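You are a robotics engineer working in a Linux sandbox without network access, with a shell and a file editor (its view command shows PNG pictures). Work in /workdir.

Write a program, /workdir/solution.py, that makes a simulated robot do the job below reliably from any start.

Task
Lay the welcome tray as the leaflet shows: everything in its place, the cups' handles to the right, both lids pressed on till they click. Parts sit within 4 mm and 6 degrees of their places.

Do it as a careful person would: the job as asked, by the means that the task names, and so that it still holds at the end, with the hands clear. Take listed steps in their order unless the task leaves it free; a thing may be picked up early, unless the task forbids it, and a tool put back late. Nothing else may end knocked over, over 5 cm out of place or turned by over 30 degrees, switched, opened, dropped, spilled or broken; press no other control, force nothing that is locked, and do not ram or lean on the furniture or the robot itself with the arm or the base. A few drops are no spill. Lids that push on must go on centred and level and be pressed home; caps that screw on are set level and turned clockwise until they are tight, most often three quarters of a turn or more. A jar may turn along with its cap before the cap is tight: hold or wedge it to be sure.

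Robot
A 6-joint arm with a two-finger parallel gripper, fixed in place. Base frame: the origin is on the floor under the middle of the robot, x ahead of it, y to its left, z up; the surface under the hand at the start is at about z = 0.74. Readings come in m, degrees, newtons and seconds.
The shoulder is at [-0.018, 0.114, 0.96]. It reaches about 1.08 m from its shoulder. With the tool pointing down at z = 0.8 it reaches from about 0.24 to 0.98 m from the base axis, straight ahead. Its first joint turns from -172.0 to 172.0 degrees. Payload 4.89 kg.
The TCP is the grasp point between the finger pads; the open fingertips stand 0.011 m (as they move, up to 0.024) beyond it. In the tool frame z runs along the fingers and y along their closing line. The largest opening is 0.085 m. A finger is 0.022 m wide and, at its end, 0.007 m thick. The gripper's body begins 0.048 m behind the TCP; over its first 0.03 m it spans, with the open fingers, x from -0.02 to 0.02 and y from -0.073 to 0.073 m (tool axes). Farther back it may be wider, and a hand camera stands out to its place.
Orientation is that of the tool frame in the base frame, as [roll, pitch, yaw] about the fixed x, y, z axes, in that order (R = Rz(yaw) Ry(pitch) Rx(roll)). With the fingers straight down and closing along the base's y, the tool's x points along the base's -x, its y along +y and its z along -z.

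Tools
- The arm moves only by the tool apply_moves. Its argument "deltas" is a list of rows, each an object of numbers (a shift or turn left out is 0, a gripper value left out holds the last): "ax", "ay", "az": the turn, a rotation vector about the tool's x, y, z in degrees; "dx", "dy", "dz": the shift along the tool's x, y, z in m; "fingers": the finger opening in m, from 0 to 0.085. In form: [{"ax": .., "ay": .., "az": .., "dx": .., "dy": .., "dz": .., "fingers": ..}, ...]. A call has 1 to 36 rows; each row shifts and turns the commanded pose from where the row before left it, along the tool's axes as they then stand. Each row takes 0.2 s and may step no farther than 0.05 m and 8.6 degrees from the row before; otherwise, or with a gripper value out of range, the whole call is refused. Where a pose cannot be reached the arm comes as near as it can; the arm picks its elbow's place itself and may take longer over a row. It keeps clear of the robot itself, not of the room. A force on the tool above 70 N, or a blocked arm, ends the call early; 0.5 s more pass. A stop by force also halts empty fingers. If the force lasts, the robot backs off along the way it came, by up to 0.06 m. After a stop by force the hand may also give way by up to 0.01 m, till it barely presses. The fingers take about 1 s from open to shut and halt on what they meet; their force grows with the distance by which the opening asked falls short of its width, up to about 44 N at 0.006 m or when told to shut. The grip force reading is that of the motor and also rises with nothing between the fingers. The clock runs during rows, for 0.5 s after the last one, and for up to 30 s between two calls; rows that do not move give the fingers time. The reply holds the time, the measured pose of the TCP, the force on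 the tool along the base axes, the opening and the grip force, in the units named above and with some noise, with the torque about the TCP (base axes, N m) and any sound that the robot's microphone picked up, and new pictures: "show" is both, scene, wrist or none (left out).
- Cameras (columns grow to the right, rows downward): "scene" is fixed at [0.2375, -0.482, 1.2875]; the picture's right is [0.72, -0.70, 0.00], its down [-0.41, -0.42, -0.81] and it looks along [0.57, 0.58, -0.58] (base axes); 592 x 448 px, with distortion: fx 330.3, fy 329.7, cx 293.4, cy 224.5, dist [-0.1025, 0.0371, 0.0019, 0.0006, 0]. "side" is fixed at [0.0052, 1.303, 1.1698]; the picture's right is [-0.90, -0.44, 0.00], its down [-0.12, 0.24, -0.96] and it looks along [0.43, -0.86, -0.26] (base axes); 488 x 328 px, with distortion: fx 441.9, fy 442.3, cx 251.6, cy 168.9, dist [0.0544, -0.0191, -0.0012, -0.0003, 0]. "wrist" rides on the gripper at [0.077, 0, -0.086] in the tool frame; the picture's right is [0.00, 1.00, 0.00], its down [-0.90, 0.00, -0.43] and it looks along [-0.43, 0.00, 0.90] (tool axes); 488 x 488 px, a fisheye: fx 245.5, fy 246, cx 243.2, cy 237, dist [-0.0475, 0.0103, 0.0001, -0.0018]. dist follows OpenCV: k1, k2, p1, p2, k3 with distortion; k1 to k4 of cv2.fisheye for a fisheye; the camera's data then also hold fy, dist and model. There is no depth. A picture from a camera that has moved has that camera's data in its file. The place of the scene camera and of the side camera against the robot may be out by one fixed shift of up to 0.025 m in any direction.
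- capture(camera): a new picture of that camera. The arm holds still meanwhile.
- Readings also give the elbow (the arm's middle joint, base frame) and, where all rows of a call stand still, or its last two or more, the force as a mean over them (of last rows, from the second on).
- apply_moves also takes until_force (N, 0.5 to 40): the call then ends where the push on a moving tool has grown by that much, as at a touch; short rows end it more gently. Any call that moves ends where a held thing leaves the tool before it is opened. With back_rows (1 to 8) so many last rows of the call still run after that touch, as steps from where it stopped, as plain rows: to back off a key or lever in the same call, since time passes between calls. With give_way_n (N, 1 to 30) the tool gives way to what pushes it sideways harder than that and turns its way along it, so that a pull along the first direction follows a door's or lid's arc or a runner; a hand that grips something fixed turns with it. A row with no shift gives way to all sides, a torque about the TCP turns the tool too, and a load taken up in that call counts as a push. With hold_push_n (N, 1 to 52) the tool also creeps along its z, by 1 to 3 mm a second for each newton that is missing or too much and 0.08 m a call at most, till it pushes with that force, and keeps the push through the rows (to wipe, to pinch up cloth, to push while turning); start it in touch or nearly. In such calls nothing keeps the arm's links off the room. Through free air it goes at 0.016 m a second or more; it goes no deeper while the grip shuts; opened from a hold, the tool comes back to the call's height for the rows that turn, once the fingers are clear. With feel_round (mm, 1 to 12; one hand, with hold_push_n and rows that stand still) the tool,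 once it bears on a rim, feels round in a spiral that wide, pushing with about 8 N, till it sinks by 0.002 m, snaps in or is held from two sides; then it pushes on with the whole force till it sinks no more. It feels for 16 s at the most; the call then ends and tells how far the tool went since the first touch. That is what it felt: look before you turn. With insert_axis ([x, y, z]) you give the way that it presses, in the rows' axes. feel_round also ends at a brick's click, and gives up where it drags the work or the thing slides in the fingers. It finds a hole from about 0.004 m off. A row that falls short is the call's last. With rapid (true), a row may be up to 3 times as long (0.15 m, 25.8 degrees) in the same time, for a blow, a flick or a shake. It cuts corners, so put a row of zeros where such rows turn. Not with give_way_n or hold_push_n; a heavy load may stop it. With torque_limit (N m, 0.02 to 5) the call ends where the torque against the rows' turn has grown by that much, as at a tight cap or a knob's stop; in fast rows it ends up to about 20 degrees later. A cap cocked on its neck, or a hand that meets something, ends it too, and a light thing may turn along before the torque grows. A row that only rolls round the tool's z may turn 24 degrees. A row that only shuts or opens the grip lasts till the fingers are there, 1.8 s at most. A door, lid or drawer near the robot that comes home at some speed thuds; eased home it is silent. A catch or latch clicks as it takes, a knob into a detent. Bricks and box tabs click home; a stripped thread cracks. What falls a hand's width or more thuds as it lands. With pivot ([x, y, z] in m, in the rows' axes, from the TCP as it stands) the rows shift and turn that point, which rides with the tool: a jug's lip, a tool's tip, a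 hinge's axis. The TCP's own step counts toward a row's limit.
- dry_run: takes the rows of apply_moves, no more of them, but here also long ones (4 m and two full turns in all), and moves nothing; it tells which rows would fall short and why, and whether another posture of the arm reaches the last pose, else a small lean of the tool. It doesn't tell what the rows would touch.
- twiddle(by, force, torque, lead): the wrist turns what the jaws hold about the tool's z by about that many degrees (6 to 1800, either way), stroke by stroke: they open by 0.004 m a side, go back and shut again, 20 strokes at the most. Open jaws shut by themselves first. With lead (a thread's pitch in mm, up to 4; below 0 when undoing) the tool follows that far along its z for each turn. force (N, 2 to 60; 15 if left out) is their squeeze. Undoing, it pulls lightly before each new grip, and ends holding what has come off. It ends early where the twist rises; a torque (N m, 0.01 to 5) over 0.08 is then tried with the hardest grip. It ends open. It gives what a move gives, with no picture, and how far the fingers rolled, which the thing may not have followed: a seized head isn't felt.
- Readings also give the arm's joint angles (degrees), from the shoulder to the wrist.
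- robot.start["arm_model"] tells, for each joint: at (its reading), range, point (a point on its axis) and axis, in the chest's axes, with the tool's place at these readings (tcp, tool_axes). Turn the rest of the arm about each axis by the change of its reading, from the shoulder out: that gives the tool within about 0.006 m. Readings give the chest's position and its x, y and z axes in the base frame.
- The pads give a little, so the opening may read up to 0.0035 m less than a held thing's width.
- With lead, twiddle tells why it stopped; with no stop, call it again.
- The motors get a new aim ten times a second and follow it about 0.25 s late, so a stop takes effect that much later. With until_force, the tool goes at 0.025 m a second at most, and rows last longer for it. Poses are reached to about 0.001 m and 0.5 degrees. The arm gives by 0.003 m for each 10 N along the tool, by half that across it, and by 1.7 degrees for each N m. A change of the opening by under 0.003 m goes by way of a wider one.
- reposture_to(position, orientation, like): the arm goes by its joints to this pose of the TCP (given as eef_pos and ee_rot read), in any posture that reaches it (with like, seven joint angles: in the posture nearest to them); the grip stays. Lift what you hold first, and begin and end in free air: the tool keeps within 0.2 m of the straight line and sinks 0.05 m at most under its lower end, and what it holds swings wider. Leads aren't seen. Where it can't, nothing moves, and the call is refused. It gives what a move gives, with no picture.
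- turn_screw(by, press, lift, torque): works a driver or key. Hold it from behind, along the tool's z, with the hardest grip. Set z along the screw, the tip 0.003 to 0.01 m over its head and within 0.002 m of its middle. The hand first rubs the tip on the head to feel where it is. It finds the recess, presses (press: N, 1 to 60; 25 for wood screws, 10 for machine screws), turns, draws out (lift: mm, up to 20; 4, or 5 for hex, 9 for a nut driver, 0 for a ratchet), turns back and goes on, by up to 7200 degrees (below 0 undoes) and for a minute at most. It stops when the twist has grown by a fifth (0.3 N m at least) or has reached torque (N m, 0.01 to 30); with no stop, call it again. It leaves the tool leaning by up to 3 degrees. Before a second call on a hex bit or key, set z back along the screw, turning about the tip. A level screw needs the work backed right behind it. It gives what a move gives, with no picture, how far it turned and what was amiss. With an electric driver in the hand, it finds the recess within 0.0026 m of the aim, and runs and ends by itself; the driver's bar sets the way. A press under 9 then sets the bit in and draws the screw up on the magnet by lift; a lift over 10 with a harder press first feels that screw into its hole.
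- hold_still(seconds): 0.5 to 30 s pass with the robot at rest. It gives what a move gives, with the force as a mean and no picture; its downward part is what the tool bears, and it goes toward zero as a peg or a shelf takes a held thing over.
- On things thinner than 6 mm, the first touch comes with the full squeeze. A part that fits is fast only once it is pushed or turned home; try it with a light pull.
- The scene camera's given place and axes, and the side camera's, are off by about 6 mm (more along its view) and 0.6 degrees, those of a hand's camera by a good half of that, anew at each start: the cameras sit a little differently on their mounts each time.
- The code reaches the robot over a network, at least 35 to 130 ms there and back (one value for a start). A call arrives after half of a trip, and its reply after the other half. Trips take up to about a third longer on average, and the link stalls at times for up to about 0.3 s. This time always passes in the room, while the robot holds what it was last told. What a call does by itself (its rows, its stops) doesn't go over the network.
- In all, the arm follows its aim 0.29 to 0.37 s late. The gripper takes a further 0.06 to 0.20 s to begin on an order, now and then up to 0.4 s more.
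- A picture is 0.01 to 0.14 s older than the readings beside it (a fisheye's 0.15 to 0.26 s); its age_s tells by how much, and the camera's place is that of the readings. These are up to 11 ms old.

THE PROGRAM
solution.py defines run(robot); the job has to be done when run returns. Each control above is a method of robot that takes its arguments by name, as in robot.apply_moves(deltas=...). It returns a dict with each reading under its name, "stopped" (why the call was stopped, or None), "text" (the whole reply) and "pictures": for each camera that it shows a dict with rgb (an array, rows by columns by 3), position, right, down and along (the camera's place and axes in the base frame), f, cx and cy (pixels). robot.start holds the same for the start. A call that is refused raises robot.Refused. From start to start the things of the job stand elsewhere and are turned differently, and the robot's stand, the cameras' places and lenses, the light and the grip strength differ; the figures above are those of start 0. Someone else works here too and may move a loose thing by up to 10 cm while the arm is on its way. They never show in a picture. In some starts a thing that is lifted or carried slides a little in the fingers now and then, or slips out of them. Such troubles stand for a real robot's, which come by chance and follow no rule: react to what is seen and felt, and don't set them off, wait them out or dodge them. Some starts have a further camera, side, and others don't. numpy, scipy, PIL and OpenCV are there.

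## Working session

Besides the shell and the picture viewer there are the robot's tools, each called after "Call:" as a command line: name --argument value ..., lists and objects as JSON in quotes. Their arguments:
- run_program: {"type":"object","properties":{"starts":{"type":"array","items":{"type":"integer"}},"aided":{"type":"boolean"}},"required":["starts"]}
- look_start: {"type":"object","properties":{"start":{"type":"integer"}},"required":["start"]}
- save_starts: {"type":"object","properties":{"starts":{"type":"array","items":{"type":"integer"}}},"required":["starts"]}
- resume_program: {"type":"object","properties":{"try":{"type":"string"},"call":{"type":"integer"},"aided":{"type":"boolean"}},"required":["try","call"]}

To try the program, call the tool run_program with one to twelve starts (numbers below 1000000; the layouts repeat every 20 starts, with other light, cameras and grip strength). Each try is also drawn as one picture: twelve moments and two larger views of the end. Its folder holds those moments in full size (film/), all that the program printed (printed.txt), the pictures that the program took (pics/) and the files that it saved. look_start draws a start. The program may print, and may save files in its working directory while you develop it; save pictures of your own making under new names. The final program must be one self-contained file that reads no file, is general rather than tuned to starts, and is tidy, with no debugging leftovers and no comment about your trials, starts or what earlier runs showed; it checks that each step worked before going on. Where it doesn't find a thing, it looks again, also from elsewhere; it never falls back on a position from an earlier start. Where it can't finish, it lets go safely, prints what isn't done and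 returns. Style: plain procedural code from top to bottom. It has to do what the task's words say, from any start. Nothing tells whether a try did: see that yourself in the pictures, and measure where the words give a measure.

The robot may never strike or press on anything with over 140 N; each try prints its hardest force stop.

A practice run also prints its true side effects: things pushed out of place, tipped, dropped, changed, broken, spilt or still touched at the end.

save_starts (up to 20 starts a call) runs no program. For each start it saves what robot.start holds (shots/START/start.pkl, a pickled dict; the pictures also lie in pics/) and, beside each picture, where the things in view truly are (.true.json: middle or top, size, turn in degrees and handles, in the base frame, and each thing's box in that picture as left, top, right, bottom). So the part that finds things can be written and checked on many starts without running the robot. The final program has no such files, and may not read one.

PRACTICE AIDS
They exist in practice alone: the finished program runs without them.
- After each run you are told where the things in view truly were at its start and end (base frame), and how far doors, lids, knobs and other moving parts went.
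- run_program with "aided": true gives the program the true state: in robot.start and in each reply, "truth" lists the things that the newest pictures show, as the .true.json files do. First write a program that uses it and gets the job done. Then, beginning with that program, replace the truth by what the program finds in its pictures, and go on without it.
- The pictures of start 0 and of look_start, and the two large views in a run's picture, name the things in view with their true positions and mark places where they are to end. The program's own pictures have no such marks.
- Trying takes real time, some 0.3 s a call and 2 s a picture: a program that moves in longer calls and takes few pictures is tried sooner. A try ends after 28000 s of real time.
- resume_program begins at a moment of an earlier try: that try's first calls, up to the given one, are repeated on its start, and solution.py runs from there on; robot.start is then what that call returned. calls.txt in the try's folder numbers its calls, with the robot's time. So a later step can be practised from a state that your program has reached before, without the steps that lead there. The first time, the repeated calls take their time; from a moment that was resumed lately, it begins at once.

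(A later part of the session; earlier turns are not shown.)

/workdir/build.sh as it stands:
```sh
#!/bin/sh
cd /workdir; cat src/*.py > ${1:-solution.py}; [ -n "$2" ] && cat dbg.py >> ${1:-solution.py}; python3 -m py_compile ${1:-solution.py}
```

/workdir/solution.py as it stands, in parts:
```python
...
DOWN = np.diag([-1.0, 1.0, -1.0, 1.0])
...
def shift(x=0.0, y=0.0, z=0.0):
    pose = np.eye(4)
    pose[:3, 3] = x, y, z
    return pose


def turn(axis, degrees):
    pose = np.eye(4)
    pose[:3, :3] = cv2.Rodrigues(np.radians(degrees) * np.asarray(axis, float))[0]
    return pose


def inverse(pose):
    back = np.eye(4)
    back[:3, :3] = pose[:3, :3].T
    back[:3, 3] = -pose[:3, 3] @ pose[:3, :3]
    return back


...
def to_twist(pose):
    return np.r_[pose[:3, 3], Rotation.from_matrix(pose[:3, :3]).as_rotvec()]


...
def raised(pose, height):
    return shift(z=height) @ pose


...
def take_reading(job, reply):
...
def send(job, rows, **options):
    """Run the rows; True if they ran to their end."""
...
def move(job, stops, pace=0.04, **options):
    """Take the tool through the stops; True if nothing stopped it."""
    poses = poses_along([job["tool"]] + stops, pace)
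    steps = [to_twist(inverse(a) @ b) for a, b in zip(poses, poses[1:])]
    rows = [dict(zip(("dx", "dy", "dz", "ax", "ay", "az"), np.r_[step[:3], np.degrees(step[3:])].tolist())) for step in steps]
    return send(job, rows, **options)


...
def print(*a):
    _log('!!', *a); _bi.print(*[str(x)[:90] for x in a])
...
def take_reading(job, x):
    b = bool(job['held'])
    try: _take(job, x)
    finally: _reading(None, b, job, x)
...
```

Call:
run_program --starts '[8,14,15,11]' --aided true

```text
start 8: the program ran to its end; ended at 761 s after 445 calls; force stops 0; side effects: none; picture: runs/016_start8/film.png
truly, at the start (base frame, m): walnut tray middle [0.524, 0.1, 0.753], turned -90.0 degrees; tea rack middle [0.591, 0.37, 0.758], turned -174.0 degrees; divider middle [0.469, 0.509, 0.771], turned -90.0 degrees; divider middle [0.469, 0.461, 0.771], turned -90.0 degrees; red tea pack middle [0.697, 0.45, 0.776], turned 112.0 degrees; green tea pack middle [0.468, 0.343, 0.776], turned -2.0 degrees; yellow tea pack middle [0.788, 0.528, 0.776], turned 141.0 degrees; brown coffee canister middle [0.595, -0.321, 0.77], turned 47.0 degrees; white sugar canister middle [0.555, -0.162, 0.77], turned -90.0 degrees; teal cup middle [0.638, -0.163, 0.776], turned -69.0 degrees; wood-handled spoon middle [0.447, -0.248, 0.754], turned -93.0 degrees; teal cup middle [0.808, -0.256, 0.776], turned -39.0 degrees; wood-handled spoon middle [0.432, -0.292, 0.754], turned -90.0 degrees; milk portion middle [0.47, 0.419, 0.754], turned -13.0 degrees; milk portion middle [0.322, 0.297, 0.754], turned 54.0 degrees; milk portion middle [0.384, 0.394, 0.754], turned -129.0 degrees
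truly, at the end (base frame, m): walnut tray middle [0.524, 0.1, 0.753], turned -90.0 degrees; tea rack middle [0.615, 0.187, 0.766], turned -90.0 degrees; divider middle [0.614, 0.162, 0.779], turned -90.0 degrees; divider middle [0.615, 0.212, 0.779], turned -90.0 degrees; red tea pack middle [0.615, 0.237, 0.788], turned 180.0 degrees; green tea pack middle [0.616, 0.187, 0.788], turned 90.0 degrees; yellow tea pack middle [0.614, 0.138, 0.788], turned 179.0 degrees; brown coffee canister middle [0.614, 0.051, 0.778], turned 77.0 degrees; white sugar canister middle [0.615, -0.035, 0.778], turned -74.0 degrees; teal cup middle [0.449, 0.221, 0.784], turned -91.0 degrees; wood-handled spoon middle [0.458, 0.14, 0.766], turned -90.0 degrees; teal cup middle [0.449, 0.046, 0.784], turned -90.0 degrees; wood-handled spoon middle [0.457, -0.041, 0.766], turned -90.0 degrees; milk portion middle [0.541, 0.055, 0.762], turned -118.0 degrees; milk portion middle [0.541, 0.236, 0.762], turned 39.0 degrees; milk portion middle [0.54, 0.144, 0.762], turned -159.0 degrees
The tray is laid.

start 14: the program ran to its end; ended at 1304 s after 718 calls; force stops 0; side effects: none; picture: runs/016_start14/film.png
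truly, at the start (base frame, m): walnut tray middle [0.588, 0.14, 0.753], turned -94.0 degrees; tea rack middle [0.671, 0.434, 0.758], turned 174.0 degrees; divider middle [0.519, 0.559, 0.771], turned -90.0 degrees; divider middle [0.519, 0.511, 0.771], turned -90.0 degrees; red tea pack middle [0.716, 0.527, 0.776], turned -171.0 degrees; green tea pack middle [0.604, 0.586, 0.776], turned -36.0 degrees; yellow tea pack middle [0.646, 0.677, 0.776], turned -145.0 degrees; brown coffee canister middle [0.846, -0.142, 0.77], turned 172.0 degrees; white sugar canister middle [0.598, -0.125, 0.77], turned 178.0 degrees; teal cup middle [0.707, -0.138, 0.776], turned -70.0 degrees; wood-handled spoon middle [0.482, -0.198, 0.754], turned -90.0 degrees; teal cup middle [0.637, -0.291, 0.776], turned 58.0 degrees; wood-handled spoon middle [0.482, -0.242, 0.754], turned -90.0 degrees; milk portion middle [0.4, 0.112, 0.754], turned 4.0 degrees; milk portion middle [0.446, 0.604, 0.754], turned -103.0 degrees; milk portion middle [0.428, 0.481, 0.754], turned 34.0 degrees
truly, at the end (base frame, m): walnut tray middle [0.588, 0.14, 0.753], turned -94.0 degrees; tea rack middle [0.683, 0.222, 0.766], turned -94.0 degrees; divider middle [0.682, 0.198, 0.779], turned -94.0 degrees; divider middle [0.684, 0.248, 0.779], turned -94.0 degrees; red tea pack middle [0.687, 0.272, 0.788], turned -94.0 degrees; green tea pack middle [0.684, 0.223, 0.788], turned -4.0 degrees; yellow tea pack middle [0.679, 0.173, 0.788], turned -95.0 degrees; brown coffee canister middle [0.675, 0.084, 0.778], turned -162.0 degrees; white sugar canister middle [0.668, 0.0, 0.778], turned -171.0 degrees; teal cup middle [0.51, 0.092, 0.784], turned -95.0 degrees; wood-handled spoon middle [0.526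, 0.184, 0.766], turned -94.0 degrees; teal cup middle [0.522, 0.267, 0.784], turned -94.0 degrees; wood-handled spoon middle [0.511, 0.007, 0.766], turned -94.0 degrees; milk portion middle [0.615, 0.274, 0.762], turned 15.0 degrees; milk portion middle [0.595, 0.005, 0.762], turned -167.0 degrees; milk portion middle [0.608, 0.184, 0.762], turned -1.0 degrees
divider: it did not go in
divider: it did not go in
The tray is laid.

start 15: the program ran to its end; ended at 829 s after 443 calls; force stops 0; side effects: none; picture: runs/016_start15/film.png
truly, at the start (base frame, m): walnut tray middle [0.572, 0.156, 0.753], turned 81.0 degrees; tea rack middle [0.624, 0.512, 0.758], turned -83.0 degrees; divider middle [0.519, 0.559, 0.771], turned -90.0 degrees; divider middle [0.519, 0.511, 0.771], turned -90.0 degrees; red tea pack middle [0.425, 0.453, 0.776], turned 69.0 degrees; green tea pack middle [0.516, 0.43, 0.776], turned 179.0 degrees; yellow tea pack middle [0.732, 0.452, 0.776], turned -146.0 degrees; brown coffee canister middle [0.632, -0.286, 0.77], turned -116.0 degrees; white sugar canister middle [0.676, -0.109, 0.77], turned 11.0 degrees; teal cup middle [0.769, -0.144, 0.776], turned -4.0 degrees; wood-handled spoon middle [0.482, -0.198, 0.754], turned -90.0 degrees; teal cup middle [0.761, -0.308, 0.776], turned -144.0 degrees; wood-handled spoon middle [0.482, -0.242, 0.754], turned -90.0 degrees; milk portion middle [0.834, 0.585, 0.754], turned -42.0 degrees; milk portion middle [0.548, 0.641, 0.754], turned 12.0 degrees; milk portion middle [0.434, 0.557, 0.754], turned 10.0 degrees
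truly, at the end (base frame, m): walnut tray middle [0.572, 0.156, 0.753], turned 81.0 degrees; tea rack middle [0.47, 0.083, 0.766], turned -99.0 degrees; divider middle [0.473, 0.108, 0.779], turned -100.0 degrees; divider middle [0.466, 0.058, 0.779], turned -99.0 degrees; red tea pack middle [0.463, 0.032, 0.788], turned -98.0 degrees; green tea pack middle [0.47, 0.083, 0.788], turned -99.0 degrees; yellow tea pack middle [0.478, 0.133, 0.788], turned -99.0 degrees; brown coffee canister middle [0.491, 0.219, 0.778], turned -66.0 degrees; white sugar canister middle [0.504, 0.303, 0.778], turned 47.0 degrees; teal cup middle [0.627, 0.025, 0.784], turned 81.0 degrees; wood-handled spoon middle [0.633, 0.105, 0.766], turned 81.0 degrees; teal cup middle [0.654, 0.198, 0.784], turned 81.0 degrees; wood-handled spoon middle [0.66, 0.283, 0.766], turned 81.0 degrees; milk portion middle [0.575, 0.291, 0.762], turned -65.0 degrees; milk portion middle [0.562, 0.202, 0.762], turned -27.0 degrees; milk portion middle [0.535, 0.026, 0.762], turned -43.0 degrees
The tray is laid.

start 11: the program ran to its end; ended at 818 s after 445 calls; force stops 0; side effects: none; picture: runs/016_start11/film.png
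truly, at the start (base frame, m): walnut tray middle [0.553, 0.074, 0.753], turned -100.0 degrees; tea rack middle [0.676, 0.595, 0.758], turned -5.0 degrees; divider middle [0.469, 0.459, 0.771], turned -90.0 degrees; divider middle [0.469, 0.411, 0.771], turned -90.0 degrees; red tea pack middle [0.617, 0.357, 0.776], turned -109.0 degrees; green tea pack middle [0.454, 0.557, 0.776], turned 78.0 degrees; yellow tea pack middle [0.401, 0.346, 0.776], turned -74.0 degrees; brown coffee canister middle [0.503, -0.48, 0.77], turned -109.0 degrees; white sugar canister middle [0.674, -0.186, 0.77], turned -94.0 degrees; teal cup middle [0.781, -0.238, 0.776], turned 152.0 degrees; wood-handled spoon middle [0.432, -0.298, 0.754], turned -90.0 degrees; teal cup middle [0.669, -0.395, 0.776], turned 163.0 degrees; wood-handled spoon middle [0.432, -0.342, 0.754], turned -90.0 degrees; milk portion middle [0.634, 0.47, 0.754], turned 139.0 degrees; milk portion middle [0.369, 0.484, 0.754], turned 25.0 degrees; milk portion middle [0.527, 0.509, 0.754], turned 64.0 degrees
truly, at the end (base frame, m): walnut tray middle [0.553, 0.074, 0.753], turned -100.0 degrees; tea rack middle [0.658, 0.146, 0.766], turned 80.0 degrees; divider middle [0.654, 0.121, 0.779], turned -100.0 degrees; divider middle [0.663, 0.17, 0.779], turned -100.0 degrees; red tea pack middle [0.666, 0.195, 0.788], turned -10.0 degrees; green tea pack middle [0.658, 0.147, 0.788], turned 80.0 degrees; yellow tea pack middle [0.65, 0.096, 0.788], turned -11.0 degrees; brown coffee canister middle [0.633, 0.009, 0.778], turned -59.0 degrees; white sugar canister middle [0.618, -0.074, 0.778], turned -89.0 degrees; teal cup middle [0.47, 0.034, 0.784], turned -101.0 degrees; wood-handled spoon middle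 [0.495, 0.124, 0.766], turned -100.0 degrees; teal cup middle [0.5, 0.206, 0.784], turned -101.0 degrees; wood-handled spoon middle [0.463, -0.051, 0.766], turned -100.0 degrees; milk portion middle [0.546, -0.061, 0.762], turned 84.0 degrees; milk portion middle [0.577, 0.116, 0.762], turned -15.0 degrees; milk portion middle [0.562, 0.026, 0.762], turned 24.0 degrees
The tray is laid.
```

```bash
cd /workdir; for s in 8 11 15; do echo == $s; grep -E 'SLID|!!|FOUND|ASIDE|NO PLAN|FEEL|Trace|END|home False|stock' runs/016_start$s/log.txt | cut -c1-170; done; echo; sed -n 1,140p runs/016_start14/log.txt | cut -c1-190
```

```text
== 8
stock #27 tr77 le68 re83 gr79 ye83 cu78 cu78 co82 su84 mi83 mi84 mi82 mi80 ra81 li82 li78 di73 sp67 di0 di0 sp0 sp0 [-0.6, -1.1, 2.3] [0.1, -0.2, 0.2]
  home False off seat [0.3, 0.6, 31.8]
  home False off seat [-0.7, 0.9, 31.5]
!! The tray is laid.
END calls 446 looks 86 cpu 108
== 11
stock #30 tr70 le74 re86 gr82 ye73 cu75 cu73 co77 su80 mi90 mi85 mi82 mi84 ra81 li80 li74 di69 sp75 di0 di0 sp0 sp0 [1.4, -1.6, -8.4] [-0.1, 0.2, 0.0]
  home False off seat [0.0, 0.9, 31.9]
  home False off seat [0.3, 0.5, 31.8]
  home False off seat [0.8, 0.6, 32.0]
  home False off seat [-0.7, -0.7, 31.7]
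!! The tray is laid.
END calls 446 looks 85 cpu 104
== 15
stock #26 tr73 le73 re76 gr78 ye83 cu77 cu76 co78 su80 mi81 mi81 mi79 mi74 ra76 li75 li69 di68 sp75 di0 di0 sp0 sp0 [1.0, -2.0, -8.4] [0.4, 0.3, -0.0]
  home False off seat [-0.1, 0.4, 32.0]
  L23 in hand 0.65>0.76 SLID [-0.0, -3.3, -6.0] [-3.9, 0.1, 1.2]
  home False off seat [1.3, 0.7, 7.7]
!! The tray is laid.
END calls 444 looks 86 cpu 121

stock #28 tr75 le78 re79 gr79 ye81 cu73 cu76 co81 su84 mi85 mi81 mi81 mi80 ra80 li78 li71 di69 sp75 di0 di0 sp0 sp0 [3.7, 0.8, -3.5] [0.0, -0.4, -0.3]
STEP rack #28 t61
  plan cost 0.2 lean 0>0 rolls 31 -78 tilt 0>0 at [0.0, 0.0, 41.2] w 0.058 open 0.074 from [671.2, 434.1, 740.0] 0s
  L12 locate  rack 0.84 [-0.3, -0.3, -0.0] [-0.0, -0.0, -0.1] at [671.6, 434.4, 740.0]
    #35 t104 [0.6718, 0.435, 0.7817] F [-1.0, 0.7, 0.9] op 0.058 19.5 |  
  L14 tray 0.76 [-0.3, -0.6, 0.0] [-0.0, 0.0, 0.1]
  L14 in hand 0.83>0.83 
    #45 t122 [0.6847, 0.2222, 0.7895] F [0.5, 0.3, 0.6] op 0.058 19.8 | touch 
  home True off seat [0.7, 0.6, -0.1]
  L15 tray 0.73 [0.1, 0.2, 0.0] [-0.0, -0.0, -0.1]
  L15 locate  rack 0.84 [-0.7, 0.7, -0.0] [0.0, -0.0, 0.1] at [684.4, 222.3, 748.0]
  inspect True [-1.0, 0.3, -0.0] [0.0, -0.0, 0.3]
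STEP divider #49 t127
  plan cost 0.0 lean 0>0 rolls 37 14 tilt 0>0 at [0.0, 0.0, 61.9] w 0.004 open 0.020 from [518.5, 511.0, 744.0] 0s
  L16 locate  divider 0.77 [0.5, -0.3, -0.0] [0.0, 0.0, -0.8] at [518.8, 511.6, 744.0]
    #56 t141 [0.5189, 0.512, 0.8055] F [-0.1, 0.0, -0.6] op 0.0041 16.5 |  
  L18 tray 0.78 [-0.3, 0.7, -0.0] [-0.0, 0.0, 0.0]
  L18 in hand 0.70>0.70 
    #66 t158 [0.6872, 0.2482, 0.8452] F [0.5, -0.2, 1.0] op 0.0041 16.0 | touch 
  home False off seat [0.6, 0.5, 31.7]
  L19 tray 0.76 [0.5, -0.0, -0.0] [-0.0, 0.0, 0.0]
  L19 in hand 0.67>0.67 
    #74 t170 [0.6872, 0.2474, 0.8134] F [0.2, 0.4, 0.5] op 0.0041 16.5 | touch 
  home True off seat [0.6, -0.0, -0.1]
  L20 tray 0.76 [-0.1, 0.1, -0.0] [-0.0, 0.0, 0.1]
  L20 locate  divider 0.62 [0.4, -0.2, -0.0] [0.0, -0.0, 0.0] at [686.7, 247.6, 752.0]
  inspect True [-0.2, 0.2, 0.0] [0.0, -0.0, -0.1]
STEP divider #78 t175
  plan cost 0.1 lean 0>0 rolls 40 10 tilt 0>0 at [0.0, 0.0, 61.9] w 0.004 open 0.020 from [518.4, 559.0, 744.0] 0s
  L21 locate  divider 0.70 [0.8, -0.0, -0.0] [0.0, 0.0, -1.0] at [518.4, 559.9, 744.0]
    #85 t187 [0.5183, 0.5599, 0.8055] F [0.2, -1.3, 0.4] op 0.0039 16.3 |  
  L23 tray 0.81 [0.1, -0.1, 0.0] [0.0, 0.0, -0.1]
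  L23 in hand 0.68>0.75 SLID [-0.4, -7.2, -2.0] [-9.3, 0.3, -1.2]
    #95 t205 [0.6855, 0.1965, 0.8412] F [-0.2, -0.8, -0.2] op 0.0039 16.7 | touch 
  home False off seat [-0.4, -0.9, 25.4]
  L24 tray 0.80 [-0.3, -0.0, 0.0] [0.0, 0.0, -0.0]
  L24 in hand 0.70>0.70 
    #104 t217 [0.6864, 0.1976, 0.8414] F [0.0, 0.4, -0.1] op 0.0039 16.6 | touch 
  home False off seat [0.5, 0.1, 25.6]
    #108 t222 [0.686, 0.1977, 0.8399] F [-0.5, -0.6, 1.0] op 0.0039 16.2 | touch 
  home False off seat [0.1, 0.2, 24.1]
    #112 t228 [0.6857, 0.1969, 0.8392] F [-0.6, 0.1, 0.8] op 0.0039 16.1 | touch 
  home False off seat [-0.2, -0.6, 23.4]
    #116 t234 [0.684, 0.1981, 0.8395] F [-0.9, -0.3, -0.3] op 0.0039 16.0 | touch 
  home False off seat [-1.9, 0.6, 23.7]
    #120 t239 [0.6866, 0.1965, 0.8373] F [0.6, -0.3, -0.5] op 0.0039 16.2 | touch 
  home False off seat [0.7, -1.0, 21.5]
    #124 t245 [0.6862, 0.1998, 0.838] F [0.2, 0.3, -0.5] op 0.0039 16.7 | touch 
  home False off seat [0.3, 2.3, 22.2]
    #128 t251 [0.6861, 0.196, 0.8375] F [0.0, -0.5, -0.2] op 0.0039 16.4 | touch 
  home False off seat [0.2, -1.5, 21.7]
  L25 tray 0.80 [0.0, -0.2, -0.0] [0.0, 0.0, 0.0]
  L25 in hand 0.70>0.70 
    #135 t261 [0.6855, 0.1966, 0.8363] F [0.6, 0.0, 0.2] op 0.0039 16.0 | touch 
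  home False off seat [0.9, -0.8, 20.5]
    #139 t267 [0.6839, 0.1989, 0.8376] F [0.8, -0.7, 1.0] op 0.0039 16.9 | touch 
  home False off seat [-0.7, 1.5, 21.8]
    #143 t273 [0.6835, 0.1971, 0.8363] F [1.3, 0.1, 1.1] op 0.0039 16.6 | touch 
  home False off seat [-1.1, -0.3, 20.5]
    #147 t278 [0.6837, 0.1977, 0.8369] F [1.1, 0.5, 0.9] op 0.0039 17.0 | touch 
  home False off seat [-0.9, 0.3, 21.1]
    #151 t284 [0.6861, 0.1973, 0.8346] F [1.1, 0.4, 0.9] op 0.0039 16.0 | touch 
  home False off seat [1.5, -0.1, 18.8]
    #155 t290 [0.6853, 0.1987, 0.8359] F [0.5, -0.5, 1.2] op 0.0039 16.2 | touch 
  home False off seat [0.7, 1.3, 20.1]
    #159 t297 [0.6846, 0.1961, 0.836] F [1.2, -1.5, 0.2] op 0.0039 16.1 | touch 
  home False off seat [0.0, -1.3, 20.2]
    #160 t309 [0.6828, 0.1974, 0.8275] F [1.2, -0.5, 1.2] op 0.0039 16.4 | stopped in row 30: it sank and bears again, or is held from two sides; the commanded pose is now the measured one 
    FEEL [0.6828, 0.1974, 0.8275] stopped in row 30: it sank and bears again, or is held from two sides; the commanded pose is now the measured one
  home False off seat [-1.8, 0.0, 11.7]
  L26 tray 0.80 [-0.2, 0.1, 0.0] [0.0, 0.0, -0.0]
  L26 in hand 0.72>0.72 
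    #167 t320 [0.6847, 0.1987, 0.8325] F [1.1, 0.3, -0.1] op 0.0039 15.9 | touch 
  home False off seat [0.1, 0.8, 16.7]
    #171 t327 [0.6859, 0.1982, 0.8315] F [1.4, 0.9, 0.2] op 0.0039 16.4 | touch 
  home False off seat [1.3, 0.3, 15.7]
    #175 t333 [0.6844, 0.1979, 0.8322] F [0.9, -0.3, 1.2] op 0.0039 16.7 | touch 
  home False off seat [-0.2, -0.0, 16.4]
    #179 t340 [0.6841, 0.1975, 0.8302] F [0.5, 0.3, 0.5] op 0.0039 15.9 | touch 
  home False off seat [-0.5, -0.4, 14.4]
    #183 t346 [0.6856, 0.1981, 0.8314] F [0.9, 0.0, 1.0] op 0.0039 16.7 | touch 
  home False off seat [1.0, 0.2, 15.6]
    #187 t353 [0.6855, 0.2001, 0.8316] F [1.1, -0.1, 0.7] op 0.0039 16.1 | touch 
  home False off seat [0.9, 2.2, 15.8]
    #191 t359 [0.6845, 0.1968, 0.8297] F [0.2, -1.0, -0.3] op 0.0039 16.0 | touch 
  home False off seat [-0.1, -1.1, 13.9]
    #192 t364 [0.688, 0.1967, 0.823] F [1.3, -0.1, 1.4] op 0.0039 16.2 | stopped in row 22: it sank and bears again, or is held from two sides; the commanded pose is now the measured one 
    FEEL [0.688, 0.1967, 0.823] stopped in row 22: it sank and bears again, or is held from two sides; the commanded pose is now the measured one
  home False off seat [3.4, -1.2, 7.2]
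!! divider: it did not go in
  L27 in hand 0.76>0.76 
    #202 t381 [0.5212, 0.5604, 0.8173] F [0.4, 0.8, 1.0] op 0.0039 16.1 | touch 
  home False off seat [-0.4, 0.6, 9.5]
  L28 in hand 0.78>0.78 
    #211 t394 [0.5214, 0.5593, 0.8054] F [0.5, 1.2, 0.5] op 0.0039 16.0 | touch 
  home True off seat [-0.2, -0.5, -2.4]
STEP divider #215 t399
    L33 search divider 4 [518.4, 559.7] 0.81 tilt 30 [505.6, 559.9, 779.3] 24s
  L33 FOUND True divider tilt 30 [505.6, 559.9, 779.3] moved [-12.8, 0.1, 8.3] truth err [-1.4, -0.1, 0.3] tilt 30
  plan cost 2.0 lean 15>15 rolls 36 11 tilt 30>0 at [0.0, 4.1, 61.4] w 0.004 open 0.020 from [492.1, 559.6, 755.9] 0s
  L34 locate  divider 0.79 [0.2, -0.9, 0.5] [0.0, -0.2, -0.3] at [493.1, 559.8, 755.9]
    #232 t450 [0.5209, 0.5605, 0.8113] F [0.2, -1.4, -0.2] op 0.0038 16.6 |  
  L36 tray 0.81 [0.2, 0.0, 0.0] [0.0, 0.0, -0.0]
  L36 in hand 0.56>0.66 SLID [-0.7, -7.2, 0.4] [-9.1, 0.6, -0.3]
    #242 t468 [0.6797, 0.1963, 0.8421] F [0.0, -0.6, -0.3] op 0.0038 16.7 | touch 
  home False off seat [-0.4, -0.4, 27.8]
  L37 tray 0.81 [0.4, -0.0, 0.0] [0.0, -0.0, 0.1]
  L37 in hand 0.67>0.67 
    #250 t478 [0.6818, 0.1965, 0.8482] F [0.8, 0.1, 0.6] op 0.0038 17.0 | touch 
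  home False off seat [1.6, 0.0, 33.9]
    #253 t482 [0.6808, 0.1982, 0.8487] F [0.7, 0.9, 1.0] op 0.0038 16.0 | touch 
  home False off seat [0.6, 1.7, 34.4]
    #256 t486 [0.6804, 0.196, 0.848] F [-0.1, -0.5, 1.0] op 0.0038 16.1 | touch 
  home False off seat [0.2, -0.5, 33.7]
    #259 t490 [0.6796, 0.1962, 0.8483] F [-0.1, -0.1, 0.0] op 0.0038 16.6 | touch 
  home False off seat [-0.6, -0.3, 34.0]
    #262 t494 [0.6819, 0.1957, 0.8475] F [0.3, -0.3, 0.7] op 0.0038 16.2 | touch 
  home False off seat [1.7, -0.8, 33.2]
    #265 t498 [0.6808, 0.1986, 0.8482] F [0.6, 0.3, 1.0] op 0.0038 16.0 | touch 
  home False off seat [0.6, 2.1, 33.9]
    #268 t502 [0.6808, 0.1951, 0.848] F [1.2, -1.4, 1.2] op 0.0038 16.6 | touch 
  home False off seat [0.6, -1.4, 33.7]
  L38 tray 0.81 [-0.3, 0.1, 0.0] [0.0, 0.0, -0.1]
  L38 in hand 0.62>0.62 
    #274 t510 [0.6807, 0.1961, 0.8469] F [0.9, -1.0, 0.0] op 0.0038 16.5 | touch 
  home False off seat [0.5, -0.6, 32.6]
    #277 t514 [0.6808, 0.1976, 0.8475] F [0.2, 0.3, 0.8] op 0.0038 16.9 | touch 
  home False off seat [0.6, 0.9, 33.2]
    #281 t519 [0.6796, 0.1969, 0.8452] F [0.1, 0.0, -0.5] op 0.0038 16.5 | touch 
  home False off seat [-0.6, 0.2, 30.9]
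    #285 t524 [0.6804, 0.1973, 0.8441] F [0.6, 0.6, 0.2] op 0.0038 16.6 | touch 
  home False off seat [0.2, 0.6, 29.8]
    #289 t529 [0.6805, 0.1958, 0.8427] F [0.6, -0.4, 1.1] op 0.0038 16.6 | touch 
  home False off seat [0.3, -0.9, 28.4]
    #293 t535 [0.6797, 0.1979, 0.8433] F [0.1, -0.3, 0.7] op 0.0038 16.6 | touch 
  home False off seat [-0.5, 1.2, 29.0]
    #297 t540 [0.68, 0.1936, 0.8426] F [0.5, -0.6, 0.7] op 0.0038 16.5 | touch 
  home False off seat [-0.2, -3.1, 28.3]
    #298 t554 [0.6781, 0.198, 0.8333] F [-0.2, 0.7, 1.7] op 0.0038 15.9 | stopped in row 30: it sank and bears again, or is held from two sides; the commanded pose is now the measured one 
    FEEL [0.6781, 0.198, 0.8333] stopped in row 30: it sank and bears again, or is held from two sides; the commanded pose is now the measured one
```

```bash
cd /workdir && cat show.py; sed -n 140,215p runs/016_start14/log.txt | grep -vE '^    #|home False' | cut -c1-190;  python3 show.py 016:14 23z 24z 25z 26z 36z 37z
```

```text
import dev as s, numpy as np, pickle, cv2, sys
from mont import grid
from t_cal import draw
def getL(run,n):
    import glob
    d=pickle.load(open((glob.glob(f'runs/{run.split(":")[0]}_start{run.split(":")[1]}') if ':' in run else glob.glob(f'runs/{run}*'))[0]+'/L%03d.pkl'%n,'rb')); v=s.make_view(d['pic'],d['tool'],d['opening'],d['mount'])
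    if d['table'] is not None: s.develop(v,d['table'])
    T=[s.new_thing(k,P) for k,P in d['things']]
    return v,T,d
def crop(v,T,c,half=80,scale=3):
    im=draw(v,T,scale); p=(s.project(v,np.array(c))*scale).astype(int); h=half*scale
    im=cv2.copyMakeBorder(im,h,h,h,h,cv2.BORDER_CONSTANT); p=np.clip(p,0,488*scale); return im[p[1]:p[1]+2*h,p[0]:p[0]+2*h].copy()
if __name__=='__main__':
    ims=[]
    for a in sys.argv[2:]:
        v,T,d=getL(sys.argv[1],int(a.rstrip('zr')))
        im=crop(v,T,s.apply(d['tool'],[0,0,.04])) if 'z' in a else draw(v,[] if 'r' in a else T,1)[:400].copy()
        cv2.putText(im,a,(5,15),0,.5,(0,0,255)); ims.append(im)
    grid(ims,3)
    FEEL [0.6781, 0.198, 0.8333] stopped in row 30: it sank and bears again, or is held from two sides; the commanded pose is now the measured one
  L39 tray 0.82 [-0.1, -0.1, 0.0] [0.0, 0.0, -0.1]
  L39 in hand 0.74>0.74 
    FEEL [0.6861, 0.1945, 0.8294] stopped in row 30: it sank and bears again, or is held from two sides; the commanded pose is now the measured one
!! divider: it did not go in
  L40 in hand 0.72>0.72 
  home True off seat [0.0, -0.4, -6.7]
STEP divider #346 t630
    L45 search divider 4 [506.7, 561.0] 0.79 tilt 108 [515.8, 557.6, 774.1] 18s
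  L45 FOUND True divider tilt 108 [515.8, 557.6, 774.1] moved [9.2, -3.4, -5.2] truth err [-0.2, 0.6, -0.9] tilt 108
  plan cost 5.4 lean 35>38 rolls 46 6 tilt 108>180 at [-0.0, 9.7, -4.6] w 0.004 open 0.020 from [490.1, 557.4, 782.3] 0s
  L46 locate  divider 0.77 [0.1, -0.0, -0.0] [-0.0, -0.5, 0.2] at [490.1, 557.6, 782.3]
  L48 tray 0.76 [0.2, -0.1, -0.0] [0.0, 0.0, 0.1]
  L48 in hand 0.61>0.68 SLID [0.0, 2.3, 1.4] [2.9, -0.3, 0.3]
  home True off seat [-0.2, 0.4, -0.6]
  L49 tray 0.79 [0.0, 0.1, 0.0] [0.0, -0.0, -0.0]
  L49 locate  divider 0.65 [0.7, 0.8, -0.0] [0.0, 0.0, -0.0] at [682.2, 198.3, 806.0]
  inspect True [-0.8, 0.7, -0.0] [-0.0, 0.0, 0.0]
STEP red pack #381 t704
  plan cost 0.2 lean 0>0 rolls 21 -73 tilt 0>0 at [0.0, 0.0, 64.3] w 0.042 open 0.058 from [715.5, 527.2, 740.0] 0s
  L50 locate  red pack 0.91 [0.1, -0.1, 0.0] [-0.0, -0.0, 0.3] at [715.6, 527.2, 740.0]
  L52 tray 0.71 [0.1, -0.6, 0.0] [-0.0, 0.0, 0.0]
  L52 in hand 0.82>0.82 
  home True off seat [-0.9, 0.1, 0.1]
  L53 tray 0.71 [-0.1, -0.1, 0.0] [-0.0, 0.0, -0.0]
  L53 locate  red pack 0.90 [-0.1, 0.8, 0.0] [-0.0, 0.0, -0.1] at [686.1, 272.3, 752.0]
  inspect True [0.2, -0.9, 0.0] [0.0, -0.0, -0.0]
STEP green pack #401 t740
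  plan cost 0.2 lean 0>0 rolls -17 -78 tilt 0>0 at [0.0, 0.0, 64.3] w 0.042 open 0.058 from [603.6, 585.7, 740.0] 0s
  L54 locate  green pack 0.90 [-0.1, 0.4, 0.0] [-0.0, 0.0, -0.3] at [603.3, 585.8, 740.0]
  L56 tray 0.73 [-0.1, -0.1, 0.0] [-0.0, 0.0, 0.1]
  L56 in hand 0.78>0.78 
  home True off seat [0.0, 0.4, -0.0]
  L57 tray 0.75 [-0.0, 0.1, 0.0] [-0.0, 0.0, -0.0]
  L57 locate  green pack 0.92 [1.1, -0.5, 0.0] [0.0, -0.0, 0.2] at [683.8, 223.7, 752.0]
  inspect True [-1.1, 0.3, 0.0] [0.0, -0.0, 0.2]
STEP yellow pack #421 t778
  plan cost 1.2 lean 8>8 rolls 5 -85 tilt 0>0 at [-1.1, 0.0, 64.2] w 0.042 open 0.058 from [645.5, 676.9, 740.0] 0s
  L58 locate  yellow pack 0.91 [0.1, 0.4, 0.0] [-0.0, -0.0, -0.1] at [645.4, 677.2, 740.0]
  L60 tray 0.74 [0.2, 0.3, 0.0] [-0.0, 0.0, -0.0]
  L60 in hand 0.84>0.84 
  home True off seat [-1.2, 0.7, -0.2]
  L61 tray 0.73 [-0.2, -0.0, 0.0] [-0.0, -0.0, 0.1]
  L61 locate  yellow pack 0.90 [0.2, 0.8, 0.0] [-0.0, -0.0, -0.2] at [679.2, 172.9, 752.0]
  inspect True [0.1, -0.7, 0.0] [0.0, 0.0, -0.3]
STEP coffee canister #444 t819
  plan cost 0.0 lean 0>0 rolls 10 -0 tilt 0>0 at [0.0, 0.0, 49.1] w 0.048 open 0.064 from [846.2, -142.0, 740.0] 0s
  L62 locate  coffee canister 0.69 [-0.2, 0.2, -0.0] [-0.0, 0.0, -0.0] at [846.0, -141.8, 740.0]
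  L64 tray 0.81 [0.1, 0.5, 0.0] [0.0, -0.0, -0.1]
  L64 in hand 0.77>0.77 
```

View /workdir/v/a.png

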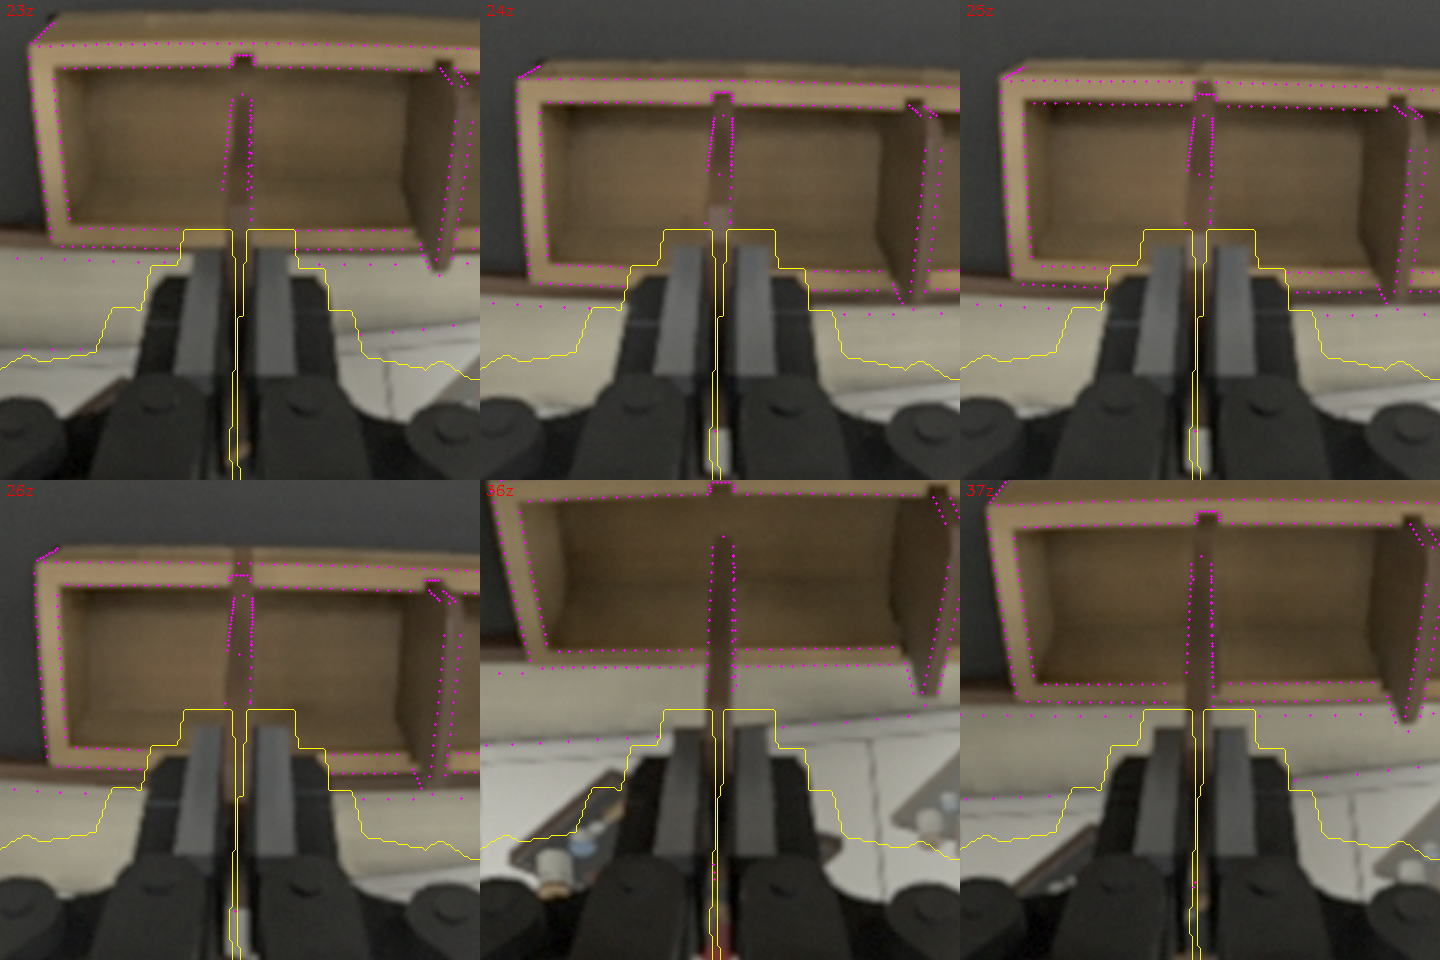

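```bash
cd /workdir && grep -A14 -B8 'SLID' runs/016_start15/log.txt | cut -c1-150; for r in 013 014 016; do echo $r; python3 stats.py $r | grep -A1 -E '^divider' | cut -c1-420;  grep -H SLID runs/${r}_*/log.txt | cut -c6-130 | head -24; done
```

```text
  L20 tray 0.75 [0.2, -0.1, 0.0] [-0.0, -0.0, 0.1]
  L20 locate  divider 0.61 [0.5, 0.1, -0.0] [-0.0, 0.0, -0.5] at [466.4, 58.3, 752.0]
  inspect True [0.5, 0.4, -0.0] [0.0, 0.0, -0.5]
STEP divider #77 t174
  plan cost 0.1 lean 0>0 rolls 40 5 tilt 0>0 at [0.0, 0.0, 61.9] w 0.004 open 0.020 from [518.6, 558.9, 744.0] 0s
  L21 locate  divider 0.67 [0.6, 0.2, -0.0] [0.0, -0.0, -1.1] at [518.5, 559.4, 744.0]
    #85 t188 [0.5188, 0.559, 0.8055] F [0.1, -0.6, 0.8] op 0.004 26.9 |  
  L23 tray 0.75 [0.4, -0.2, 0.0] [-0.0, -0.0, -0.0]
  L23 in hand 0.65>0.76 SLID [-0.0, -3.3, -6.0] [-3.9, 0.1, 1.2]
    #95 t208 [0.476, 0.1069, 0.8153] F [0.4, 0.0, 1.2] op 0.004 27.2 | touch 
  home True off seat [0.5, 0.1, -4.3]
  L24 tray 0.78 [-0.5, 0.2, 0.0] [-0.0, -0.0, -0.1]
  L24 locate  divider 0.67 [0.1, 1.5, 0.0] [-0.0, 0.0, -1.2] at [472.5, 107.9, 752.0]
  inspect True [0.5, 1.2, -0.0] [-0.0, 0.0, -1.1]
STEP red pack #99 t213
  plan cost 0.2 lean 0>0 rolls -31 84 tilt 0>0 at [0.0, 0.0, 64.3] w 0.042 open 0.058 from [425.0, 453.0, 740.0] 0s
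  L25 locate  red pack 0.89 [0.3, 0.3, 0.0] [-0.0, 0.0, 0.1] at [424.9, 453.4, 740.0]
    #106 t226 [0.4246, 0.4537, 0.8042] F [-0.3, -0.6, -0.2] op 0.0412 17.7 |  
  L27 tray 0.79 [-0.3, -0.3, -0.0] [0.0, -0.0, 0.1]
  L27 in hand 0.86>0.86 
    #116 t247 [0.4631, 0.0319, 0.816] F [-0.3, 0.5, 2.0] op 0.0412 17.5 | touch 
  home True off seat [1.0, -1.2, -0.2]
  L28 tray 0.78 [-0.1, 0.3, -0.0] [0.0, -0.0, 0.0]
013
013_start0/log.txt:  L18 in hand 0.68>0.72 SLID [-0.2, 0.6, -0.6] [1.7, 0.2, 0.2]
013_start0/log.txt:  L23 in hand 0.66>0.69 SLID [-0.2, -1.0, -0.7] [-0.6, 0.1, 0.3]
013_start1/log.txt:  L82 in hand 0.66>0.74 SLID [0.4, 0.0, 0.9] [1.2, 0.1, -0.4]
013_start2/log.txt:  L18 in hand 0.81>0.85 SLID [0.4, -1.5, 0.0] [-0.3, -0.2, -0.1]
013_start2/log.txt:  L79 in hand 0.57>0.70 SLID [-0.2, 1.1, 2.3] [-0.4, -0.0, 0.3]
013_start3/log.txt:  L18 in hand 0.60>0.66 SLID [0.1, -1.7, -0.5] [-2.5, -0.0, -0.5]
013_start3/log.txt:  L23 in hand 0.48>0.54 SLID [-0.3, -1.8, -4.7] [-0.5, 0.2, 0.3]
013_start3/log.txt:  L79 in hand 0.63>0.71 SLID [0.3, 0.4, 2.0] [2.0, 0.1, -0.4]
013_start3/log.txt:  L80 in hand 0.64>0.68 SLID [0.1, -0.3, -0.0] [3.0, 0.0, -0.0]
013_start4/log.txt:  L80 in hand 0.61>0.70 SLID [0.0, 3.6, -0.6] [2.6, -0.0, -0.2]
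013_start5/log.txt:  L32 in hand 0.63>0.69 SLID [-0.1, 1.3, -1.0] [4.7, 0.1, 0.0]
013_start5/log.txt:  L86 in hand 0.66>0.73 SLID [-0.2, -2.2, 3.6] [2.0, -0.0, 0.3]
013_start6/log.txt:  L76 in hand 0.52>0.60 SLID [-0.3, -0.1, -5.4] [-0.1, 1.2, 0.5]
013_start6/log.txt:  L80 in hand 0.60>0.69 SLID [0.2, -0.7, 2.8] [4.4, -0.0, -0.5]
013_start6/log.txt:  L84 in hand 0.65>0.70 SLID [-0.1, -3.3, 3.6] [-0.4, -0.0, 0.1]
013_start8/log.txt:  L79 in hand 0.37>0.68 SLID [-0.4, 10.6, 4.5] [-2.7, -0.1, 0.6]
013_start9/log.txt:  L18 in hand 0.75>0.89 SLID [-0.6, -1.3, -0.3] [0.8, 0.4, 1.1]
013_start9/log.txt:  L22 in hand 0.67>0.78 SLID [-0.7, -1.9, -2.1] [0.2, 0.5, 0.8]
013_start9/log.txt:  L31 in hand 0.69>0.77 SLID [0.1, 2.7, 1.1] [3.0, -0.1, -0.0]
013_start9/log.txt:  L79 in hand 0.63>0.72 SLID [0.1, -3.7, 3.1] [3.0, 0.0, -0.1]
014
divider first ok 10/21 z -1.3 11.8 xy max 1.2 | insp 16/20 max [1.9 2.1 1. ] | locate min 0.00 med 0.67
    blocked [('10', [-0.9, -0.5, 30.4]), ('10', [0.7, -0.6, 30.9]), ('11', [-1.4, 0.1, 30.5]), ('13', [-0.4, 0.1, 32.0]), ('14', [0.4, 0.2, 26.7]), ('14', [1.2, 0.1, 27.5]), ('16', [-0.3, 0.7, 31.6]), ('5', [0.0, -0.2, 37.5]), ('5', [-0.9, 0.3, 30.3]), ('5', [0.8, 0.1, 32.0]), ('8', [0.5, -0.4, 32.0])]
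014_start10/log.txt:  L23 in hand 0.68>0.73 SLID [-0.1, -0.1, -0.7] [0.0, -0.0, 0.4]
014_start10/log.txt:  L48 in hand 0.65>0.69 SLID [0.1, 0.1, -0.3] [0.1, -0.1, -0.1]
014_start10/log.txt:  L80 in hand 0.53>0.66 SLID [-1.7, -0.2, -3.7] [-0.1, 2.1, 0.3]
014_start11/log.txt:  L18 in hand 0.44>0.55 SLID [-0.2, 0.6, -11.9] [0.3, -0.9, -0.2]
014_start11/log.txt:  L30 in hand 0.41>0.49 SLID [-1.4, -0.2, -1.7] [0.1, 1.6, -0.2]
014_start11/log.txt:  L35 in hand 0.50>0.57 SLID [1.7, 1.1, -6.2] [0.2, -2.3, -0.3]
014_start11/log.txt:  L91 in hand 0.44>0.51 SLID [-1.0, -0.1, 4.5] [-0.0, 2.0, -0.4]
014_start11/log.txt:  L102 in hand 0.43>0.51 SLID [1.1, 0.0, 2.4] [0.1, -8.3, 0.1]
014_start11/log.txt:  L104 in hand 0.43>0.57 SLID [-1.5, -0.1, 7.7] [0.1, 2.0, -0.1]
014_start11/log.txt:  L105 in hand 0.50>0.55 SLID [-2.3, -0.1, 0.4] [0.2, 0.7, -0.1]
014_start11/log.txt:  L113 in hand 0.57>0.63 SLID [-1.3, 0.6, 3.1] [0.1, 2.2, -0.4]
014_start11/log.txt:  L127 in hand 0.47>0.54 SLID [-0.7, 0.6, 2.0] [-0.0, 1.1, -0.4]
014_start11/log.txt:  L130 in hand 0.53>0.61 SLID [-0.2, 0.6, -0.7] [-0.0, -1.6, -0.5]
014_start11/log.txt:  L137 in hand 0.51>0.58 SLID [-0.4, 0.0, 2.9] [-0.0, 1.0, 0.6]
014_start11/log.txt:  L142 in hand 0.59>0.66 SLID [-0.8, 0.3, 1.1] [0.2, 0.7, -0.1]
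014_start11/log.txt:  L150 in hand 0.59>0.65 SLID [-1.2, 0.3, 1.5] [0.0, 1.8, -0.3]
014_start11/log.txt:  L158 in hand 0.45>0.51 SLID [-0.2, 0.4, 4.8] [-0.1, 1.3, -0.2]
014_start11/log.txt:  L159 in hand 0.52>0.59 SLID [-0.7, 0.2, 2.1] [-0.0, 0.3, -0.9]
014_start12/log.txt:  L78 in hand 0.60>0.64 SLID [0.5, 0.8, 0.5] [-1.0, 0.1, -0.7]
014_start14/log.txt:  L22 in hand 0.41>0.56 SLID [0.5, -9.5, 0.0] [-3.1, -0.2, -0.9]
014_start14/log.txt:  L25 in hand 0.54>0.59 SLID [0.1, 1.9, -0.1] [2.7, 0.1, 0.1]
014_start14/log.txt:  L27 in hand 0.58>0.68 SLID [-0.2, 11.1, -0.1] [14.5, 0.5, 0.4]
014_start14/log.txt:  L37 in hand 0.41>0.51 SLID [-0.2, -3.7, -1.4] [-5.9, 0.2, 1.3]
014_start14/log.txt:  L41 in hand 0.62>0.71 SLID [-0.0, -2.3, -1.9] [-2.7, 0.1, -1.1]
016
divider first ok 3/10 z -4.3 -0.1 xy max 0.5 | insp 8/8 max [1.1 1.2 1.1] | locate min 0.55 med 0.70
    blocked [('11', [0.0, 0.9, 31.9]), ('14', [0.6, 0.5, 31.7]), ('14', [-0.4, -0.9, 25.4]), ('14', [-0.4, -0.4, 27.8]), ('15', [-0.1, 0.4, 32.0]), ('8', [0.3, 0.6, 31.8]), ('8', [-0.7, 0.9, 31.5])]
016_start14/log.txt:  L23 in hand 0.68>0.75 SLID [-0.4, -7.2, -2.0] [-9.3, 0.3, -1.2]
016_start14/log.txt:  L36 in hand 0.56>0.66 SLID [-0.7, -7.2, 0.4] [-9.1, 0.6, -0.3]
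016_start14/log.txt:  L48 in hand 0.61>0.68 SLID [0.0, 2.3, 1.4] [2.9, -0.3, 0.3]
016_start14/log.txt:  L72 in hand 0.61>0.70 SLID [-0.9, 0.6, -4.6] [0.7, 1.2, 0.0]
016_start15/log.txt:  L23 in hand 0.65>0.76 SLID [-0.0, -3.3, -6.0] [-3.9, 0.1, 1.2]Traceback (most recent call last):
  File "/workdir/stats.py", line 22, in <module>
    print('tray',np.percentile(tray,[0,1,5,50]))
                 ~~~~~~~~~~~~~^^^^^^^^^^^^^^^^^
    return _quantile_unchecked(
        a, q, axis, out, overwrite_input, method, keepdims, weights)
    return _ureduce(a,
                    func=_quantile_ureduce_func,
    ...<5 lines>...
                    overwrite_input=overwrite_input,
                    method=method)
    r = func(a, **kwargs)
    result = _quantile(arr,
                       quantiles=q,
    ...<2 lines>...
                       out=out,
                       weights=wgt)
    slices_having_nans = np.isnan(arr[-1, ...])
                                  ~~~^^^^^^^^^
IndexError: index -1 is out of bounds for axis 0 with size 0
```

```bash
cd /workdir; ls runs/016_start8 | head -5; sed -n 60,72p runs/016_start8/calls.txt | cut -c1-250
```

```text
L001.pkl
L002.pkl
L003.pkl
L004.pkl
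L005.pkl
60 142.6 s apply_moves
61 143.6 s apply_moves
62 144.6 s apply_moves
63 146.8 s apply_moves
64 147.6 s apply_moves
65 148.5 s apply_moves
66 150.3 s apply_moves
67 151.6 s apply_moves
68 152.4 s apply_moves
69 153.4 s apply_moves
70 155.2 s apply_moves
71 156.1 s apply_moves
72 156.9 s apply_moves
```

```bash
cd /workdir && cat > harn_arm.py <<'E'


def run(robot):
    job = dict(robot=robot, things=[], held=None, grip=0.0, mount=np.eye(4), table=None, heard=False)
    take_reading(job, robot.start)
    rng = np.random.default_rng(int(abs(robot.start['eef_pos'][1]) * 1e4) + 1)
    out = open('arm.txt', 'w')
    def err(goal):
        t = to_twist(shift(*-goal[:3, 3]) @ job['tool'] @ inverse(shift(*-goal[:3, 3]) @ goal)); return np.r_[t[:2] * 1e3, t[2] * 1e3, np.degrees(t[5])]
    for trial in range(48):
        seat = shift(rng.uniform(.45, .68), rng.uniform(-.05, .27), .88) @ turn(Z, rng.uniform(-10, 10)) @ DOWN
        move(job, [raised(seat, .02)], .025); send(job, [{'dz': 0.}] * 2)
        kind = 'ABCD'[trial % 4]; E = [err(raised(seat, .02))]
        def leg(h, pace=.004, **o):
            move(job, [raised(seat, h / 1000)], pace, **o); E.append(err(raised(seat, h / 1000)))
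        if kind == 'A':
            for h in (9, 6, 3): leg(h, until_force=5)
        if kind == 'B':
            for h in (9, 6, 3, 1.5): leg(h, until_force=5)
            for k in range(5):
                if np.abs(E[-1][:2]).max() > .25: leg(1.5)
        if kind == 'C':
            for h in (12, 9, 7, 5, 3, 1.5): leg(h, until_force=5)
        if kind == 'D':
            leg(6, until_force=5)
            for k in range(2):
                g = raised(seat, .006 - .002 * (k + 1))
                move(job, [shift(a, a) @ g for a in (.002, -.0015, .001, -.0005, 0)]); E.append(err(g))
        leg(-2, .001, until_force=5)
        print(kind, ' '.join('%.1f,%.1f,%.1f/%.1f' % tuple(e) for e in E), file=out, flush=True)
E
./build.sh && cat harn_arm.py >> solution.py
```

```text
(no output)
```

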